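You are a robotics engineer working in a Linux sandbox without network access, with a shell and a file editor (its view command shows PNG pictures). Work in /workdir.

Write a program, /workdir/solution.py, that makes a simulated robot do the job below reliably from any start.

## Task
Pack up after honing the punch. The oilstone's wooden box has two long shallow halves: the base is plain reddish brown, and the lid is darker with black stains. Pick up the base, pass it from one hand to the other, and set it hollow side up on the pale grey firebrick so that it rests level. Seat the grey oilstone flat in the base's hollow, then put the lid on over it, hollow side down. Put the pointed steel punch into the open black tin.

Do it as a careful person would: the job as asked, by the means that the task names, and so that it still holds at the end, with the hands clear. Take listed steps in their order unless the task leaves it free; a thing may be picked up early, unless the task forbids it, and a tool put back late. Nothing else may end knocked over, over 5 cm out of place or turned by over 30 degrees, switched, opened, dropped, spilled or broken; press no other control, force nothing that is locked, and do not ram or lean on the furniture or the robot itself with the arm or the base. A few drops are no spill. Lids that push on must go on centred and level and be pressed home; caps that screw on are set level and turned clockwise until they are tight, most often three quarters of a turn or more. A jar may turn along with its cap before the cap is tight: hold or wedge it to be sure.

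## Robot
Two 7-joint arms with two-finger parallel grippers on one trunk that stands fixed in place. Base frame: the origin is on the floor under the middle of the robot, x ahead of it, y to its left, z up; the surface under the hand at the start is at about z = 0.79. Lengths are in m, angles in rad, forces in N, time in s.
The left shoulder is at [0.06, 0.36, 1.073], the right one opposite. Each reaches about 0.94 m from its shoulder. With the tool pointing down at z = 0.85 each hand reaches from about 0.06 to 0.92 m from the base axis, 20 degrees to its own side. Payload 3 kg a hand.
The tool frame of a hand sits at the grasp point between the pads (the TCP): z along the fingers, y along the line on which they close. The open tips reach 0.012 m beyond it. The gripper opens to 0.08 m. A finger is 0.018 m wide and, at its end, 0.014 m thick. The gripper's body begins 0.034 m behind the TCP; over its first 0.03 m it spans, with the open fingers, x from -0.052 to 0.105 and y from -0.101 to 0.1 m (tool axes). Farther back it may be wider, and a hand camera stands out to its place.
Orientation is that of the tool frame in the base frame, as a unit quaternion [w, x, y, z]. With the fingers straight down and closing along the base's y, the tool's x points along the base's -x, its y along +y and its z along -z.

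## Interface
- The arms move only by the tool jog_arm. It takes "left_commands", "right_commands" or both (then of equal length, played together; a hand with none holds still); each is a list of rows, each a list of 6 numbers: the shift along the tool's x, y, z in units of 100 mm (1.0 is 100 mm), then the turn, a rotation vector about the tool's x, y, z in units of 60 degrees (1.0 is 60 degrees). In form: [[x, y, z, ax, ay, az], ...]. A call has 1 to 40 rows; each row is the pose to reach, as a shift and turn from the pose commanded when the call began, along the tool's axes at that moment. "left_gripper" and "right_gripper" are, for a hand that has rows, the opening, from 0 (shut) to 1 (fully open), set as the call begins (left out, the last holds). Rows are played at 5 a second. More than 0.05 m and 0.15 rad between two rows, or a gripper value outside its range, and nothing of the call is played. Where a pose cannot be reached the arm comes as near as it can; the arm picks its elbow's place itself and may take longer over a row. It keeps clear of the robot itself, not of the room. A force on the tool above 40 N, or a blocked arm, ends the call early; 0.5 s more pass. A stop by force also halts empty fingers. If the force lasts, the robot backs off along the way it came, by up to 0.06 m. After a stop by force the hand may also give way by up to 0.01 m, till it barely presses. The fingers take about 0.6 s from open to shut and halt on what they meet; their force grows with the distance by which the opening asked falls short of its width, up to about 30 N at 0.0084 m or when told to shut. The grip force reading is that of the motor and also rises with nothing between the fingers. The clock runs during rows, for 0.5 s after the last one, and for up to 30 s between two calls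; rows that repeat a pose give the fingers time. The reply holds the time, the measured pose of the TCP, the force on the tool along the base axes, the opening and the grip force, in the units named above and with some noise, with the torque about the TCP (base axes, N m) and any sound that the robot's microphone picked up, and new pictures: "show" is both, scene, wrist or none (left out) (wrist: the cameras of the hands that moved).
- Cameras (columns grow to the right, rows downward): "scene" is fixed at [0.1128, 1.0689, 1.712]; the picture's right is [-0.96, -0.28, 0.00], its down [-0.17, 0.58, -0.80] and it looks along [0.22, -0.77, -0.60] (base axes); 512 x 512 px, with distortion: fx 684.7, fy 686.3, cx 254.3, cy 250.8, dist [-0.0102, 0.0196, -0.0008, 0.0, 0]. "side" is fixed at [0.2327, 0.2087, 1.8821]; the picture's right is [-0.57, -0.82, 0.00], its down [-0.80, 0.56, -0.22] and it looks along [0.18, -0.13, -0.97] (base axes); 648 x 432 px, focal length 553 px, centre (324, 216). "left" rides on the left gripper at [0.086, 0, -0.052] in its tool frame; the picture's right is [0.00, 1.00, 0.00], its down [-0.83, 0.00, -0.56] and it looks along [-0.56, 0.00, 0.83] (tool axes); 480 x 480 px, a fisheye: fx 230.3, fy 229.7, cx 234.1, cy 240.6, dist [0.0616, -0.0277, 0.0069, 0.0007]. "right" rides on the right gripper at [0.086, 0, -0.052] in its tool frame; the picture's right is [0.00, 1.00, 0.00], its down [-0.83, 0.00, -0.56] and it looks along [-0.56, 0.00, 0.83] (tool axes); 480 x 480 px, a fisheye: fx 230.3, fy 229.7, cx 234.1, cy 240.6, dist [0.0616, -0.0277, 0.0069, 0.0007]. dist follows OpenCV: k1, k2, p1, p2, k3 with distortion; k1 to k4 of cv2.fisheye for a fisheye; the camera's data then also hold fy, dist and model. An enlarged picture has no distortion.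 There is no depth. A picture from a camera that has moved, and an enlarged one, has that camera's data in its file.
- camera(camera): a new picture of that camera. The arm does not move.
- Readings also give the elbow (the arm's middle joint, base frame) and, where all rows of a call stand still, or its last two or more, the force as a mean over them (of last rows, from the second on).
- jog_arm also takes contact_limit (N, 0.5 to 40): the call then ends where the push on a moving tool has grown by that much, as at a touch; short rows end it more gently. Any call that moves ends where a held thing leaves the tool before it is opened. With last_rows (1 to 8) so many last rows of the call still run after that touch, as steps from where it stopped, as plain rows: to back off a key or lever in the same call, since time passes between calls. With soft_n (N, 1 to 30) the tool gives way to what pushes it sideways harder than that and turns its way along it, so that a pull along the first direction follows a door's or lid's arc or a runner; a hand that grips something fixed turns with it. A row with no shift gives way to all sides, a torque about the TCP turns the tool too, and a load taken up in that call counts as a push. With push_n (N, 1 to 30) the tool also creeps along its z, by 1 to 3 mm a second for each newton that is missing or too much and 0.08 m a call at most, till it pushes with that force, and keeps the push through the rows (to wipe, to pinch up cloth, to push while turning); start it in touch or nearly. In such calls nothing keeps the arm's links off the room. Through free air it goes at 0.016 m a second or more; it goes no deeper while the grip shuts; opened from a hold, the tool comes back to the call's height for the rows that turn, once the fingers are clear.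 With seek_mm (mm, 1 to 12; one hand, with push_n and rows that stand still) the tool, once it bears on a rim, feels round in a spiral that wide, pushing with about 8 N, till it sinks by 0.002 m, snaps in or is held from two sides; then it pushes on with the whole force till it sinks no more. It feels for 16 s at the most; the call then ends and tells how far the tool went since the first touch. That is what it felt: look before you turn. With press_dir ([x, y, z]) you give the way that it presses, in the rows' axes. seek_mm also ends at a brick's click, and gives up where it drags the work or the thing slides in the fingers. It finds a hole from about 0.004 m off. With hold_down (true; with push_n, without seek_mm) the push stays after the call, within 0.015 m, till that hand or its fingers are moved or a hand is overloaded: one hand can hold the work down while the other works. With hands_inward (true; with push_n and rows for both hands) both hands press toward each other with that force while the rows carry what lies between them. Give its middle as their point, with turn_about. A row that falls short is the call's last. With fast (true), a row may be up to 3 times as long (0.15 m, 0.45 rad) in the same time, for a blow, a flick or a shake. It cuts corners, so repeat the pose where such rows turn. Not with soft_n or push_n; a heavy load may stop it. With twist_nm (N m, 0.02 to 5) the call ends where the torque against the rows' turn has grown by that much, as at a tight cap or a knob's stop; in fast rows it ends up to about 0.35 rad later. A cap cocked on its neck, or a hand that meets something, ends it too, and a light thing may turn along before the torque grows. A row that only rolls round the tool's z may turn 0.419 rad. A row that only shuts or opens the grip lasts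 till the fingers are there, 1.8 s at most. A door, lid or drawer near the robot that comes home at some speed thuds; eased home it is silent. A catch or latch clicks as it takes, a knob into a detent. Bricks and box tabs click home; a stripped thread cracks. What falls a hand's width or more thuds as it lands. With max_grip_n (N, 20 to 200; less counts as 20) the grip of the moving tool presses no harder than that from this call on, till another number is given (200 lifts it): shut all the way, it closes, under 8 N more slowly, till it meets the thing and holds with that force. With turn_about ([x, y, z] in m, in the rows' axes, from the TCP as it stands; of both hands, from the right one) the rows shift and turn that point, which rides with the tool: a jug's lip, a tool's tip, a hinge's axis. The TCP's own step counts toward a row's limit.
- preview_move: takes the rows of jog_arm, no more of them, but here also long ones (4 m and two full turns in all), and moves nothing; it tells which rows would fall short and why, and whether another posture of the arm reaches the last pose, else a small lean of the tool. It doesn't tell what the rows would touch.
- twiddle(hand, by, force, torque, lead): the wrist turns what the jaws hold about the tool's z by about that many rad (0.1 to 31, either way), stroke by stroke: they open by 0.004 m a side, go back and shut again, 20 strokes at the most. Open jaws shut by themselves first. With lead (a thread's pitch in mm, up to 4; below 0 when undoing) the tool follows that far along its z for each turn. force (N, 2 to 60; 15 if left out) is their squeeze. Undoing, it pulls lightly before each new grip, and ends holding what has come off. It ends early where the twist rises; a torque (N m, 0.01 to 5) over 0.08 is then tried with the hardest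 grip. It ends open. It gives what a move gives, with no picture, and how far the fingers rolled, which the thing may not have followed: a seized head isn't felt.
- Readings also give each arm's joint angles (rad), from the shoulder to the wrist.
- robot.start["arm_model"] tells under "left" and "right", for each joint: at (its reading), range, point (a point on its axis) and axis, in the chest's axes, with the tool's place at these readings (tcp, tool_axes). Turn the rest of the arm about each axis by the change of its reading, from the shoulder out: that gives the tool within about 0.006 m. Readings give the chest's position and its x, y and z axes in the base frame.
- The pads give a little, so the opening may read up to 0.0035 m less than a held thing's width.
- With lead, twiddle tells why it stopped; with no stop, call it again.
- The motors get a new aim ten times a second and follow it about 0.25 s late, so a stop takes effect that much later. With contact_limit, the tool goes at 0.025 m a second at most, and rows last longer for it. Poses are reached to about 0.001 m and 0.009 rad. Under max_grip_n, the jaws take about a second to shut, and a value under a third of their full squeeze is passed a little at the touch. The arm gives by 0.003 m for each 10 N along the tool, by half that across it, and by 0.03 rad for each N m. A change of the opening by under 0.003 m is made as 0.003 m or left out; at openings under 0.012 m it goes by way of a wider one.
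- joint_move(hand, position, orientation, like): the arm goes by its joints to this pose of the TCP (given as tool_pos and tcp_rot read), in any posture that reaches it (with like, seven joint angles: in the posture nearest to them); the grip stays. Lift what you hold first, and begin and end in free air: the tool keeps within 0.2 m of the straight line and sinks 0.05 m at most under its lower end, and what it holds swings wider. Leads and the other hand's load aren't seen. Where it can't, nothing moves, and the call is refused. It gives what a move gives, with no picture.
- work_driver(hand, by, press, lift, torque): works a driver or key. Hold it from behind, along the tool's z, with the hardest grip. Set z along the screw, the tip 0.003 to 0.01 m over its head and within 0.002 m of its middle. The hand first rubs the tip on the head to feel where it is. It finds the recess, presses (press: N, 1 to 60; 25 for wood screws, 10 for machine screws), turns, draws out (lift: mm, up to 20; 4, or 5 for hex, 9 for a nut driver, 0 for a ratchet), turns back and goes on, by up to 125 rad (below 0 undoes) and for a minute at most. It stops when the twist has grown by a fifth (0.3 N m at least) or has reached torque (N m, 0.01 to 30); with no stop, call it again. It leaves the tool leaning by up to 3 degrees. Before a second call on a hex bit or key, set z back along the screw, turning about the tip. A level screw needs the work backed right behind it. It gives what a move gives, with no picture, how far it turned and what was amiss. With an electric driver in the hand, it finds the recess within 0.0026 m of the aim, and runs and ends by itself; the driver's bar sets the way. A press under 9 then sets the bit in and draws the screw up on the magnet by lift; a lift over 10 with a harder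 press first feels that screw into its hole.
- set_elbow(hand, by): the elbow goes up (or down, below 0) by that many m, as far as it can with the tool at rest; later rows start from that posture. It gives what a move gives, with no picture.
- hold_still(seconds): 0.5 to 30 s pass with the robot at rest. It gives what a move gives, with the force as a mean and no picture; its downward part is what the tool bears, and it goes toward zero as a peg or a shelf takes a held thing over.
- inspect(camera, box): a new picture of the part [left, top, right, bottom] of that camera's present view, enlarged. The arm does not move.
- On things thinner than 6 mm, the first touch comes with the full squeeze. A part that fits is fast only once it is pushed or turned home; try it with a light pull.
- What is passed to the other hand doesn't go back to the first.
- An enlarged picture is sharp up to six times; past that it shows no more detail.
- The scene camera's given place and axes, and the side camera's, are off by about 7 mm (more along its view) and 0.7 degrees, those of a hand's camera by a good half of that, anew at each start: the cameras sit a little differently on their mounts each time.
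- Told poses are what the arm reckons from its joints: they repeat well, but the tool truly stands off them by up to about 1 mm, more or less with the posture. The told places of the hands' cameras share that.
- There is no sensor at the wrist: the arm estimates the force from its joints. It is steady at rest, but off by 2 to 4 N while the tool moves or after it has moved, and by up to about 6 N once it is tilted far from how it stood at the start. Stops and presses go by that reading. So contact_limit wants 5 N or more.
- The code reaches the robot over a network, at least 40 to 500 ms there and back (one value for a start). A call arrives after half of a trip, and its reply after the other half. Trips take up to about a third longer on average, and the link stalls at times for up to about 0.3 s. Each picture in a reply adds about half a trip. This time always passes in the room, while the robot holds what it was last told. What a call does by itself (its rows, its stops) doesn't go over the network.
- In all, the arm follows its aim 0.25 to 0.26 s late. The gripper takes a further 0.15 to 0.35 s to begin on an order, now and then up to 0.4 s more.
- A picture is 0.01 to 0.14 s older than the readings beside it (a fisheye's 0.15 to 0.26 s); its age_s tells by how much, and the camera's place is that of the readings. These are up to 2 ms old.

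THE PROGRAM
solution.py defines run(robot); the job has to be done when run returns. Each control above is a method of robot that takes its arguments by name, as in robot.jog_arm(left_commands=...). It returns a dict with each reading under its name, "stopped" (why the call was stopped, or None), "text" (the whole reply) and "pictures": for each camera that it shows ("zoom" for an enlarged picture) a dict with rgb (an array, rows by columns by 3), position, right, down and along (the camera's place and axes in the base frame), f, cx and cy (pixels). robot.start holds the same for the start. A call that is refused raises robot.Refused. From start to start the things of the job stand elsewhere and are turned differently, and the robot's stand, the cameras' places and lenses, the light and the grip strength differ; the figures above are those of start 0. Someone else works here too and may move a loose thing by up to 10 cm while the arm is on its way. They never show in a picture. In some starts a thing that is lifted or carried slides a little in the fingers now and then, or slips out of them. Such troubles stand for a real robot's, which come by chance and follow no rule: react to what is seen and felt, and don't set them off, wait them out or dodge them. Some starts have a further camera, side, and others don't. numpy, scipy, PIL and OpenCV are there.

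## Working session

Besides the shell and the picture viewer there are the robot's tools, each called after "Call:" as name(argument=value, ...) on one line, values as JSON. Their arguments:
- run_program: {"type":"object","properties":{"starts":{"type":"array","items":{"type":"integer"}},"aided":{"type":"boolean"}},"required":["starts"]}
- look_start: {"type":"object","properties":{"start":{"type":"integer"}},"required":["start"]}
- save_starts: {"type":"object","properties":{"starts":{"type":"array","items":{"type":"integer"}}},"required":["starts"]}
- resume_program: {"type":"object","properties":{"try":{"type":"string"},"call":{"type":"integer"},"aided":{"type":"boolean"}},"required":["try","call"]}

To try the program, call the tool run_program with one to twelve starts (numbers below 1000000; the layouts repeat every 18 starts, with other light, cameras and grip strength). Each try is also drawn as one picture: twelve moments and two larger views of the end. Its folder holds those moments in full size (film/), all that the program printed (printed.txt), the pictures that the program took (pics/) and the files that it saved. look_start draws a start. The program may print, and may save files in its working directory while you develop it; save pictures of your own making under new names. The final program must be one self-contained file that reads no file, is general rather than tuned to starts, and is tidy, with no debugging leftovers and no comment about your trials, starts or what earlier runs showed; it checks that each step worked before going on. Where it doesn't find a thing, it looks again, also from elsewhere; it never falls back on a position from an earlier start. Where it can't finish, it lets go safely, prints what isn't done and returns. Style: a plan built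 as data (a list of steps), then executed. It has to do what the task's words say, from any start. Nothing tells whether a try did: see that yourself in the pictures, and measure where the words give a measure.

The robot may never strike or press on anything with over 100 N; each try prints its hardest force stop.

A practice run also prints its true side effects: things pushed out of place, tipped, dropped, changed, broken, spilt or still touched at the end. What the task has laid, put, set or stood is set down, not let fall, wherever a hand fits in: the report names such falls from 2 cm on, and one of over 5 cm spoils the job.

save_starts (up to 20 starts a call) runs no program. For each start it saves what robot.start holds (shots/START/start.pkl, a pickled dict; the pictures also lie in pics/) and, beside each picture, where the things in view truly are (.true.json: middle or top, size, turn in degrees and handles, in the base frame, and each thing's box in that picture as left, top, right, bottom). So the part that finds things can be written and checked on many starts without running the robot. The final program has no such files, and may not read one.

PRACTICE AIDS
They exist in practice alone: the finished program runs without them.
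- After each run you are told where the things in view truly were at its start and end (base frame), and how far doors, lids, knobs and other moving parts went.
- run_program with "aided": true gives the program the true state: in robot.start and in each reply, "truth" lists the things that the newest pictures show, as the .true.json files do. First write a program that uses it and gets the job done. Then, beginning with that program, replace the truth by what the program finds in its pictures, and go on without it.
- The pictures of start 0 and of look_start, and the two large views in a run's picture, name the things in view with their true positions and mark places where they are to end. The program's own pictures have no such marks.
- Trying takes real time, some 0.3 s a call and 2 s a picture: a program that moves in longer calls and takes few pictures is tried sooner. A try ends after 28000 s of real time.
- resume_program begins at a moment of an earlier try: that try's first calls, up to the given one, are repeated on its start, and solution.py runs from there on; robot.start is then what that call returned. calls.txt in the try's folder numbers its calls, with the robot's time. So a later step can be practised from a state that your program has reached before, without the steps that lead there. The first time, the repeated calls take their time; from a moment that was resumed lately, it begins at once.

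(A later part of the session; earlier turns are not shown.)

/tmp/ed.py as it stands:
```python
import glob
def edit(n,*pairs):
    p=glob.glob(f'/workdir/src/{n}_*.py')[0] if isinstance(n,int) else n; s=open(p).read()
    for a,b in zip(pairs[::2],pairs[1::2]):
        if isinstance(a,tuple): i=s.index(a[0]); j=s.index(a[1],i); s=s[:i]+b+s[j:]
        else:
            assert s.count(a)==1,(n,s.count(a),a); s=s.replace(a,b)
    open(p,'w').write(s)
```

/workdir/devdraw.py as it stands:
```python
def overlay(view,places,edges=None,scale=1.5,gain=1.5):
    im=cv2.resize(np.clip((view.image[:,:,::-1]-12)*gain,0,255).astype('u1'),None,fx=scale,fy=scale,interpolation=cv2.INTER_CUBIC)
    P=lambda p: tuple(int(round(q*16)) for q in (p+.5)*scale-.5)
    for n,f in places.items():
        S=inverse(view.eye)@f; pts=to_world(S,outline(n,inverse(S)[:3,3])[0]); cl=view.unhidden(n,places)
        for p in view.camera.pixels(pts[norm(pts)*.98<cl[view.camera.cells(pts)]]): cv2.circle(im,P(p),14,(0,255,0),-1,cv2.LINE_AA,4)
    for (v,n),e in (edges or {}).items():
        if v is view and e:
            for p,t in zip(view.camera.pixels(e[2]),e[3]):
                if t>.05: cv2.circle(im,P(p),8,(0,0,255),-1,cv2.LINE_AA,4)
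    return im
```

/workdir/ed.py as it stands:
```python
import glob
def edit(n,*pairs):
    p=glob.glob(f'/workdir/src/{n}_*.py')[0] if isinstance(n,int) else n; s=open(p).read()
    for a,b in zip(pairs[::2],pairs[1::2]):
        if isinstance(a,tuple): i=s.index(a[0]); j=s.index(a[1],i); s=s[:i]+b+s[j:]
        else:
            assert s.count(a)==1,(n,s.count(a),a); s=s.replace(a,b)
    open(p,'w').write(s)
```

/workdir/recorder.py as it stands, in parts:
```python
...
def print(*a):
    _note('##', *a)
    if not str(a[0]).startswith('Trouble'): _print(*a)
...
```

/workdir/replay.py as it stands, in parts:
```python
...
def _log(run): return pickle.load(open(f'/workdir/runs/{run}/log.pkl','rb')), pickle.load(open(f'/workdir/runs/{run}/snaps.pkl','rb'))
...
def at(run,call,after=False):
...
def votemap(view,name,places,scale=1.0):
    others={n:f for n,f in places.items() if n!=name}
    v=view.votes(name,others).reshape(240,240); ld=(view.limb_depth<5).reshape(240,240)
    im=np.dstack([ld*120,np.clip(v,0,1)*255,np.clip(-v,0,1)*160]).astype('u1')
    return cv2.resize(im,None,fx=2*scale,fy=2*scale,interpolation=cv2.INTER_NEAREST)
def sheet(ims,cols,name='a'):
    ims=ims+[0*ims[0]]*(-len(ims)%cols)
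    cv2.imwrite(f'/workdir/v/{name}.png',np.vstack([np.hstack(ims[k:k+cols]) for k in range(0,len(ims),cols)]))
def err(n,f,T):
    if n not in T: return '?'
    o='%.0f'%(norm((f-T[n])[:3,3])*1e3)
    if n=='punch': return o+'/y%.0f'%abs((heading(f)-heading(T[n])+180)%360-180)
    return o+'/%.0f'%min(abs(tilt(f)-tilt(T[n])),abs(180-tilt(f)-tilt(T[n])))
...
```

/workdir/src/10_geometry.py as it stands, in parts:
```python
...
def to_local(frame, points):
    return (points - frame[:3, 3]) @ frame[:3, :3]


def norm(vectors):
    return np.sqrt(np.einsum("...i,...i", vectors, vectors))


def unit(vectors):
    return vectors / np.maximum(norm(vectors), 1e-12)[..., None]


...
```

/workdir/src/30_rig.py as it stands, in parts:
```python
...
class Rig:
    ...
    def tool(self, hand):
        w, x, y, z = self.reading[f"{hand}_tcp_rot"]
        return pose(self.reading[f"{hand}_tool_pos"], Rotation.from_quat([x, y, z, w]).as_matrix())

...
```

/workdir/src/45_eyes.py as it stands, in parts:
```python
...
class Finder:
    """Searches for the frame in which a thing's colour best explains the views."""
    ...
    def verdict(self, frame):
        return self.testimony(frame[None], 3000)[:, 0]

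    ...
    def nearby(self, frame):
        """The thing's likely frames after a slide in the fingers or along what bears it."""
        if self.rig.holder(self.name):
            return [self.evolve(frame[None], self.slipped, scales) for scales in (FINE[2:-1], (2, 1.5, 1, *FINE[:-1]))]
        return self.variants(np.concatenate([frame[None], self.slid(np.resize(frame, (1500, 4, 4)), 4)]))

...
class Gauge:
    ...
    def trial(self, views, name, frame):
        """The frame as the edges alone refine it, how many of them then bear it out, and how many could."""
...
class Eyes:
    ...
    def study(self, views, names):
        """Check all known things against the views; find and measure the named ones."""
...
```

View /workdir/v/a.png

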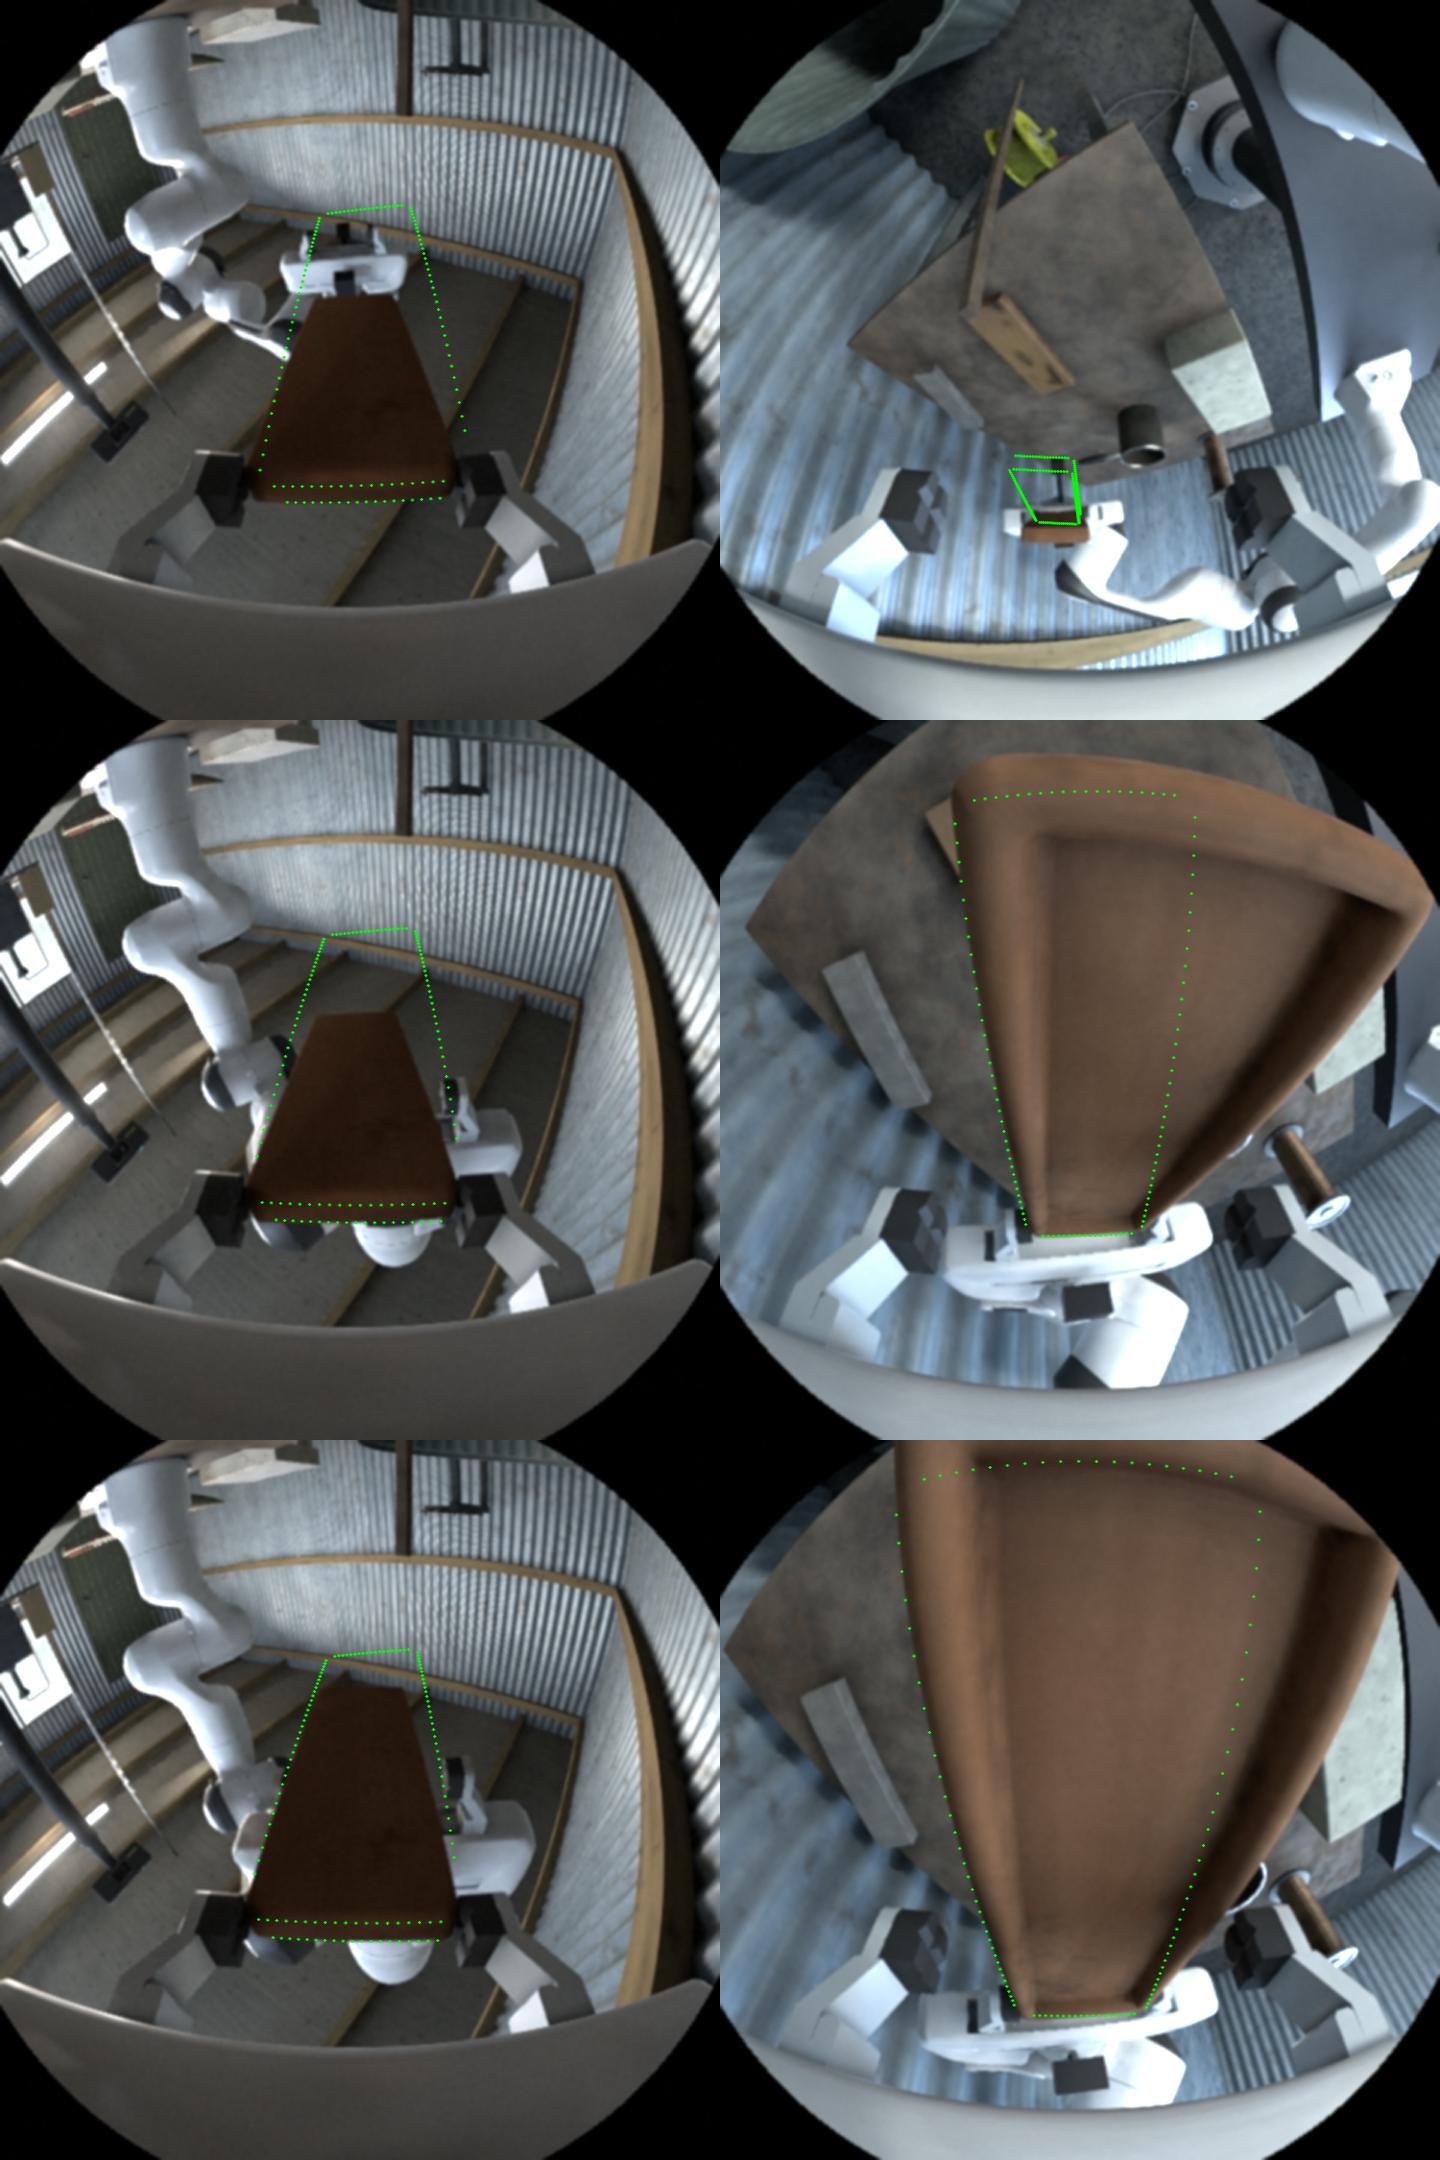

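```bash
cd /workdir; cat > /tmp/a.py <<'E'
exec(open('replay.py').read())
ims=[]
for c in (26,29):
    e,vs,s,T=at('011_start111',c,False)
    f=Finder(e.rig,vs,'base'); fr=e.rig.places['base']
    c=[fr,*f.nearby(fr)]
    for x in c: 
        t=e.gauge.trial(vs,'base',x); print(err('base',x,T),f.verdict(x),err('base',t[0],T),t[1:])
    for v in vs: ims.append(votemap(v,'base',e.rig.places,.7))
sheet(ims,4)
E
python /tmp/a.py; sed -n 1,175p src/40_views.py
```

```text
35/20 [ 4282.409 21369.28  21837.026] 34/18 (np.float64(34.64485909174801), np.float64(120.75))
7/1 [10506.185 14532.806 14948.902] 12/0 (np.float64(43.04391505891522), np.float64(140.25))
8/1 [10374.607 14374.356 14755.282] 12/0 (np.float64(43.81388215718252), np.float64(140.0))
33/17 [39474.769 54903.303 55492.744] 35/18 (np.float64(66.54770280596931), np.float64(146.75))
10/4 [52147.662 68823.226 69415.729] 13/6 (np.float64(28.656167707127775), np.float64(137.25))
9/4 [51621.496 69590.862 70160.156] 12/5 (np.float64(28.19322496103591), np.float64(137.25))
# ---------------------------------------------------------------- how things look

# A colour is (brightness, warmth, tint) in log units, less that of the table top. Each surface
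# is a mix of blobs of such colours: (share, middle, spread).
COLOUR_AXES = np.array([[1 / 3, 1 / 3, 1 / 3], [1, 0, -1], [1, -2, 1]], np.float32)
BLACK_LEVEL = 12
PAINTS = {
    "room": [(0.8, (0.1, -0.23, -0.01), (0.35, 0.08, 0.025)), (0.2, (-0.8, -0.2, -0.04), (0.4, 0.08, 0.05))],
    "table": [(0.65, (0.03, -0.01, 0.0), (0.12, 0.03, 0.012)), (0.35, (-0.15, 0.01, 0.0), (0.22, 0.05, 0.019))],
    "brick": [(0.6, (0.64, -0.12, -0.063), (0.1, 0.025, 0.012)), (0.4, (0.1, -0.11, -0.064), (0.4, 0.07, 0.016))],
    "base": [(0.7, (0.24, 0.335, 0.043), (0.15, 0.04, 0.013)), (0.3, (-0.25, 0.33, 0.03), (0.45, 0.08, 0.022))],
    "lid": [(0.65, (0.09, 0.3, -0.075), (0.13, 0.04, 0.018)), (0.35, (-0.05, 0.2, -0.022), (0.3, 0.07, 0.022))],
    "stone": [(0.6, (0.35, -0.164, -0.01), (0.1, 0.022, 0.01)), (0.4, (0.12, -0.14, -0.007), (0.25, 0.055, 0.013))],
    "tin": [(0.65, (-0.8, -0.125, -0.037), (0.55, 0.05, 0.03)), (0.35, (-0.52, -0.02, -0.057), (0.25, 0.035, 0.02))],
    "spool": [(0.6, (0.14, -0.155, -0.043), (0.18, 0.03, 0.012)), (0.4, (-0.3, 0.17, -0.018), (0.45, 0.1, 0.02))],
    "punch": [(0.3, (0.27, -0.2, -0.015), (0.4, 0.07, 0.014)), (0.7, (-0.35, -0.21, -0.005), (0.35, 0.08, 0.022))],
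}
EDGE_RADIUS = {"table": (0.0, 0.0), "brick": (0.004, 0.004), "base": (0.001, 0.003), "lid": (0.002, 0.002),
               "stone": (0.001, 0.001)}


def likeness(name, colours):
    """Log density of the colours among those of a surface."""
    return np.log(0.3 + sum(share * np.exp(-0.5 * norm((colours - middle) / spread) ** 2) / (15.75 * np.prod(spread))
                            for share, middle, spread in PAINTS[name]))


@functools.cache
def facets(name, count):
    """Points spread evenly over a thing's surface, each with its outward normal times its area."""
    half, (u, v) = HALF[name], ((np.arange(count) + 0.5) * [[1 / count], [0.618034]]) % 1
    if name in PROFILES:
        along, radius = np.array(PROFILES[name])
        areas = np.r_[0, np.cumsum(np.pi * (radius[1:] + radius[:-1]) * np.hypot(np.diff(along), np.diff(radius)))]
        band = np.searchsorted(areas, u * areas[-1]) - 1
        out = np.column_stack([np.cos(2 * np.pi * v), np.sin(2 * np.pi * v), 0 * v])
        points = out * np.interp(u * areas[-1], areas, radius)[:, None] + np.interp(u * areas[-1], areas, along)[:, None] * UP
        normals = unit(out * np.diff(along)[band, None] - UP * np.diff(radius)[band, None]) * areas[-1] / count
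        order = [2, 0, 1] if name == "punch" else [0, 1, 2]
        return points[:, order], normals[:, order]
    points, normals, areas = [], [], 4 * half.prod() / half
    for axis, side in itertools.product(range(3), (-1, 1)):
        some = int(count * areas[axis] / areas.sum() / 2) + 1
        flat = ((np.arange(some)[:, None] + 0.5) * [1 / some, 0.618034]) % 1 * 2 - 1
        points.append(np.insert(flat, axis, side, axis=1) * half)
        normals.append(np.tile(side * np.eye(3)[axis] * areas[axis] / some, (some, 1)))
    return np.vstack(points), np.vstack(normals)


@functools.cache
def wires(name):
    """Stations along a thing's rounded edges: middle, direction, outward direction and radius."""
    half, stations = HALF[name], []
    if name == "punch":
        stations = [[0.0545, 0, 0, 0, 0, 0, 1, 0, 0, 0.0], [-0.0485, 0, 0, 0, 0, 0, -1, 0, 0, 0.0078]] * 3
        for x, side in itertools.product(np.linspace(-0.05, 0.048, 22), (-1, 1)):
            stations.append([x, 0, 0, side, 0, 0, 0, 0, 0, np.interp(x, *PROFILES[name])])
    elif name in PROFILES:
        bead = {"tin": 0.0015, "spool": 0.001}[name]
        for angle in np.linspace(0, 2 * np.pi, 40, endpoint=False):
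            c, s, reach = np.cos(angle), np.sin(angle), half[0] - bead
            stations.append([reach * c, reach * s, half[2] - bead, -s, c, 0, 0.707 * c, 0.707 * s, 0.707, bead])
    else:
        for axis, a, b in itertools.product(range(2), (-1, 1), (-1, 1)):
            radius, out = EDGE_RADIUS[name][b > 0], np.insert([a, b], axis, 0)
            for part in np.linspace(-1, 1, int(110 * np.sqrt(half[axis]))):
                middle = out * (half - radius) + np.eye(3)[axis] * part * (half[axis] - 0.006)
                stations.append([*middle, *np.eye(3)[axis], *unit(out), radius])
    stations = np.array(stations)
    return stations[:, :3], stations[:, 3:6], stations[:, 6:9], stations[:, 9:]


def outline(name, eye):
    """The edges seen from eye, all in the thing's frame: points, directions, outward normals, and
    whether each lies against the background rather than against another face."""
    middles, alongs, outs, radii = wires(name)
    sights = unit(middles - eye)
    alongs = np.where(alongs.any(axis=1, keepdims=True), alongs, unit(np.cross(sights, outs)))
    normals = unit(np.cross(sights, alongs))
    facing = np.einsum("ni,ni->n", normals, outs)
    normals[facing < 0] *= -1
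    skyline = (np.abs(facing) > 0.7) | (name == "punch")
    seen = skyline | (np.einsum("ni,ni->n", sights, outs) < 0)
    points = middles + radii * np.where(skyline[:, None], normals, outs)
    return points[seen], alongs[seen], normals[seen], skyline[seen]


# ---------------------------------------------------------------- pictures

COARSE = 2


class Camera:
    """A hand's fisheye camera: its lens, its frame in the tool's and the colour it gives the table."""

    def __init__(self, picture):
        self.focal = np.array([picture["f"], picture["fy"]])
        self.centre = np.array([picture["cx"], picture["cy"]])
        self.bend = np.r_[picture["dist"][::-1], 1.0]
        self.size = np.array(picture["rgb"].shape[1::-1])
        grid = np.stack(np.meshgrid(*(np.arange(0, size, COARSE) for size in self.size)), axis=-1)
        self.grid = self.rays(grid.reshape(-1, 2))
        self.field = ((self.grid[:, 2] > 0.47) & (np.minimum(grid, self.size - grid).min(axis=-1) > 4).ravel())
        self.mount = CAMERA_MOUNT
        self.table_colour = None

    def pixels(self, points):
        aside = norm(points[..., :2]) + 1e-12
        angle = np.arctan2(aside, points[..., 2])
        return points[..., :2] * (angle * np.polyval(self.bend, angle ** 2) / aside)[..., None] * self.focal + self.centre

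    def rays(self, pixels):
        flat, angles = (pixels - self.centre) / self.focal, np.linspace(0, 1.7, 1000)
        angle = np.interp(norm(flat), angles * np.polyval(self.bend, angles ** 2), angles)[..., None]
        return np.concatenate([unit(flat) * np.sin(angle), np.cos(angle)], axis=-1)

    def cells_at(self, pixels):
        """For each pixel, the index of the nearest of the grid's rays."""
        columns, rows = self.size // COARSE
        cells = np.clip(pixels / COARSE + 0.5, 0, (columns - 1, rows - 1)).astype(int)
        return cells[..., 1] * columns + cells[..., 0]

    def cells(self, points):
        return self.cells_at(self.pixels(points))


class View:
    """A picture, with where it was taken and what parts of the robot stand in it."""

    def __init__(self, rig, hand, camera, picture):
        axes = np.column_stack([picture["right"], picture["down"], picture["along"]]) @ CAMERA_MOUNT[:3, :3].T
        self.hand, self.camera = hand, camera
        self.tool = pose(rig.tool(hand)[:3, 3], Rotation.from_matrix(axes).as_matrix())
        self.sway = np.eye(4)
        self.image = cv2.GaussianBlur(picture["rgb"].astype(np.float32), (0, 0), 0.8) + BLACK_LEVEL
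        self.colours = np.log(cv2.blur(self.image, (3, 3))[::COARSE, ::COARSE]).reshape(-1, 3) @ COLOUR_AXES.T
        limbs = placed(hand_solids(rig.opening(hand))[:7], self.tool) + rig.limb(OTHER[hand])
        self.limb_depth = np.where(camera.field, self.depth_of(limbs, 0.003), 0.0)
        self.drawn, self.likenesses = {}, {}

    @property
    def eye(self):
        return self.tool @ self.camera.mount @ self.sway

    def depth_of(self, solids, grow=0.0):
        eye = self.eye
        rays = self.camera.grid @ eye[:3, :3].T
        return np.min([solid.hit(eye[:3, 3], rays, grow) for solid in solids], axis=0)

    def likeness(self, name):
        if name not in self.likenesses:
            self.likenesses[name] = likeness(name, self.colours - self.camera.table_colour)
        return self.likenesses[name]

    def expected(self, places):
        """For each of the grid's rays, the depth and the index of the nearest of the placed things."""
        depths = []
        for name, frame in places.items():
            seen_as = inverse(self.eye) @ frame
            if name not in self.drawn or np.abs(self.drawn[name][0] - seen_as).max() > 0.001:
                self.drawn[name] = seen_as, self.depth_of(placed(SOLIDS[name], frame))
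            depths.append(self.drawn[name][1])
        depths = np.array(depths + [np.full(len(self.colours), 9.0)])
        return depths.min(axis=0), depths.argmin(axis=0)

    def votes(self, name, others):
        """For each of the grid's rays, from -1 to 1, whether its colour is the thing's rather than the others'."""
        owner = self.expected(others)[1]
        rivals = np.choose(owner, [self.likeness(other) for other in (*others, "room")])
        own = np.max([self.likeness(kin) for kin in ((name, "brick", *HALVES) if name == "table" else (name,))], axis=0)
        blends_in = (owner == len(others)) & (name not in ("table", *HALVES))
        return np.clip((own - rivals) / 3, -1, np.where(blends_in, 0.2, 1.0))

    def witness(self, name, others):
        """A function that tells, for frames of a thing, how many pixels speak for it less those that
```

View /workdir/v/a.png

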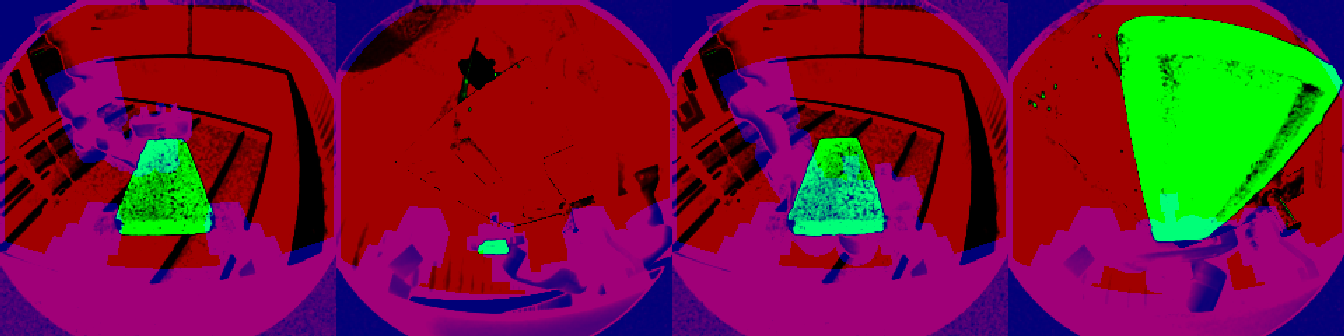

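```bash
cd /workdir; cp -r src /tmp/src_011; cat > /tmp/held.py <<'E'
exec(open('replay.py').read())
import glob,os
tot=[]
for run in sys.argv[1:]:
    L,S=_log(run); out=[]
    for s in S:
        if not s['holds'] or len(s['names'])>3: continue
        e,vs,s,T=at(run,s['i'][-1]); n=next(iter(e.rig.holds.values())).name
        if n not in T: continue
        e.study(vs,s['names']); f=e.rig.places[n]; d=norm((f-T[n])[:3,3])*1e3; d0=norm((s['after'][n]-T[n])[:3,3])*1e3
        tot.append((d0,d))
        if max(d,d0)>2.6: out.append('%d %s %.1f>%.1f f%.0f'%(s['i'][-1],n[0],d0,d,100*e.fits.get(n,0)))
    print(run,'; '.join(out))
tot=np.array(tot); print(len(tot),np.median(tot,axis=0),np.minimum(tot,5).mean(axis=0))
E
python - <<'E'
from ed import edit
edit(45,'''return tool[:3, 3], tool[:3, :3] @ across, 0.005 + 0.4 * norm(across[::2])''','''return tool[:3, 3], tool[:3, :3] @ unit(across * [0.6, 1, 0.6]), 0.005 + 0.6 * norm(across[::2])''',
'''        slopes = np.vstack([np.r_[inside, 0, 0, 0] / 0.0004, np.hstack([0 * lying, np.cross(lying, inside) / play])])
        return {name: slopes}, np.r_[(point - frame[:3, 3]) @ normal / 0.0004, -lying @ inside / play]
''','''        axis, spot = unit(inside - inside @ lying.T @ lying), to_local(frame, point)
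        slopes = np.vstack([np.r_[axis, np.cross(spot, axis)] / 0.0004,
                            np.hstack([0 * lying, np.cross(lying, inside) / play])])
        return {name: slopes}, np.r_[spot @ axis / 0.0004, -lying @ inside / play]
''',
'''(0.012 * scale, 0, 0.008 * scale), (0, 0.2 * scale, 0))''','''scale * np.array([0.012, 0, 0.008]), scale * np.array([0.04, 0.2, 0.04]))''')
edit(60,'abs(off[2]) < 0.0035','abs(off[2]) < 0.0055')
edit(50,'(-0.035, -30, -12, 0, -12, -0.005), (0.035, 45, 12, 0.003, 12, 0.005)','(-0.035, -30, -6, 0, -12, -0.005), (0.035, 45, 6, 0.003, 12, 0.005)')
E
(OMP_NUM_THREADS=1 python /tmp/held.py 011_start111 011_start112 011_start115 011_start117 > /tmp/o1 &  OMP_NUM_THREADS=1 python /tmp/held.py 011_start119 011_start120 011_start123 011_start125 > /tmp/o2; wait); cat /tmp/o1 /tmp/o2
```

```text
011_start111 26 b 33.9>2.9 f89; 29 b 33.0>1.9 f81; 33 b 13.5>1.4 f80
011_start112 
011_start115 125 p 4.0>3.4 f72
011_start117 
72 [0.858 0.853] [1.058 0.936]
011_start119 125 p 3.5>3.5 f57
011_start120 
011_start123 89 s 3.0>3.0 f84
011_start125 
90 [1.047 1.029] [1.168 1.138]
```

```bash
cd /workdir; cat > /tmp/a.py <<'E'
exec(open('replay.py').read())
for run,a in (('011_start123',218),('011_start115',124)):
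  L,S=_log(run)
  for i in range(a,a+8):
    n,kw,r=L[i]
    tr={x['name']:x for x in r.get('truth',[])}
    h='left' if 'left_commands' in kw else 'right'
    print(i,n,r.get(h+'_tool_pos'),r.get(h+'_opening'),[(k[:8],x.get('centre'),x.get('tilt')) for k,x in tr.items() if 'tin' in k or 'punch' in k])
  e,v,s,T=at(run,a+1,True); h=next(iter(e.rig.holds)); print(e.rig.tool(h), e.rig.places['punch'][:3,0], e.rig.holds[h].frame[:3])
E
python /tmp/a.py
```

```text
218 camera None None [('slim cen', [0.869, 0.015, 0.977], 75), ('old tin', [0.867, 0.016, 0.834], 0)]
219 camera None None [('slim cen', [0.869, 0.015, 0.977], 75), ('old tin', [0.867, 0.016, 0.834], 0)]
220 jog_arm [0.8677, 0.0156, 0.9003] 0.0175 [('slim cen', [0.869, 0.015, 0.877], 75), ('old tin', [0.867, 0.016, 0.834], 0)]
221 jog_arm [0.8678, 0.0155, 0.8869] 0.0175 [('slim cen', [0.869, 0.015, 0.864], 75), ('old tin', [0.867, 0.016, 0.834], 0)]
222 jog_arm [0.8677, 0.0155, 0.8869] 0.0276 [('slim cen', [0.88, -0.006, 0.844], 62), ('old tin', [0.873, 0.006, 0.834], 0)]
223 jog_arm [0.8677, 0.0156, 0.9569] 0.0276 [('slim cen', [0.88, -0.006, 0.844], 62), ('old tin', [0.873, 0.006, 0.834], 0)]
224 jog_arm [0.814, 0.0355, 0.9316] 0.0276 [('slim cen', [0.88, -0.006, 0.844], 62), ('old tin', [0.873, 0.006, 0.834], 0)]
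225 camera None None [('slim cen', [0.88, -0.006, 0.844], 62), ('old tin', [0.873, 0.006, 0.834], 0)]
[[-0.316  0.865  0.39   0.867]
 [ 0.558  0.501 -0.661  0.016]
 [-0.767  0.009 -0.641  1.   ]
 [ 0.     0.     0.     1.   ]] [ 0.119 -0.223  0.968] [[-0.904 -0.     0.427  0.017]
 [-0.     1.     0.     0.   ]
 [-0.427 -0.    -0.904  0.017]]
124 camera None None [('slim cen', [0.442, 0.101, 0.949], 71), ('old tin', [0.449, 0.099, 0.834], 0)]
125 camera None None [('slim cen', [0.442, 0.101, 0.949], 71), ('old tin', [0.449, 0.099, 0.834], 0)]
126 jog_arm [0.4419, 0.102, 0.8773] 0.0176 [('slim cen', [0.443, 0.102, 0.85], 71), ('old tin', [0.449, 0.099, 0.834], 0)]
127 jog_arm [0.4428, 0.1014, 0.8736] 0.0176 [('slim cen', [0.444, 0.101, 0.846], 71), ('old tin', [0.449, 0.099, 0.834], 0)]
128 jog_arm [0.4425, 0.1013, 0.8737] 0.0266 [('slim cen', [0.449, 0.099, 0.835], 57), ('old tin', [0.448, 0.1, 0.834], 0)]
129 jog_arm [0.4426, 0.102, 0.9432] 0.0266 [('slim cen', [0.449, 0.099, 0.835], 57), ('old tin', [0.448, 0.1, 0.834], 0)]
130 jog_arm [0.3625, 0.13, 1.0] 0.0266 [('slim cen', [0.449, 0.099, 0.835], 57), ('old tin', [0.448, 0.1, 0.834], 0)]
131 camera None None [('slim cen', [0.449, 0.099, 0.835], 57), ('old tin', [0.448, 0.1, 0.834], 0)]
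[[ 0.882 -0.34  -0.327  0.441]
 [-0.319 -0.941  0.115  0.101]
 [-0.347  0.003 -0.938  0.976]
 [ 0.     0.     0.     1.   ]] [ 0.399 -0.147 -0.905] [[ 0.713  0.     0.701  0.01 ]
 [ 0.    -1.     0.     0.   ]
 [ 0.701 -0.    -0.713  0.021]]
```

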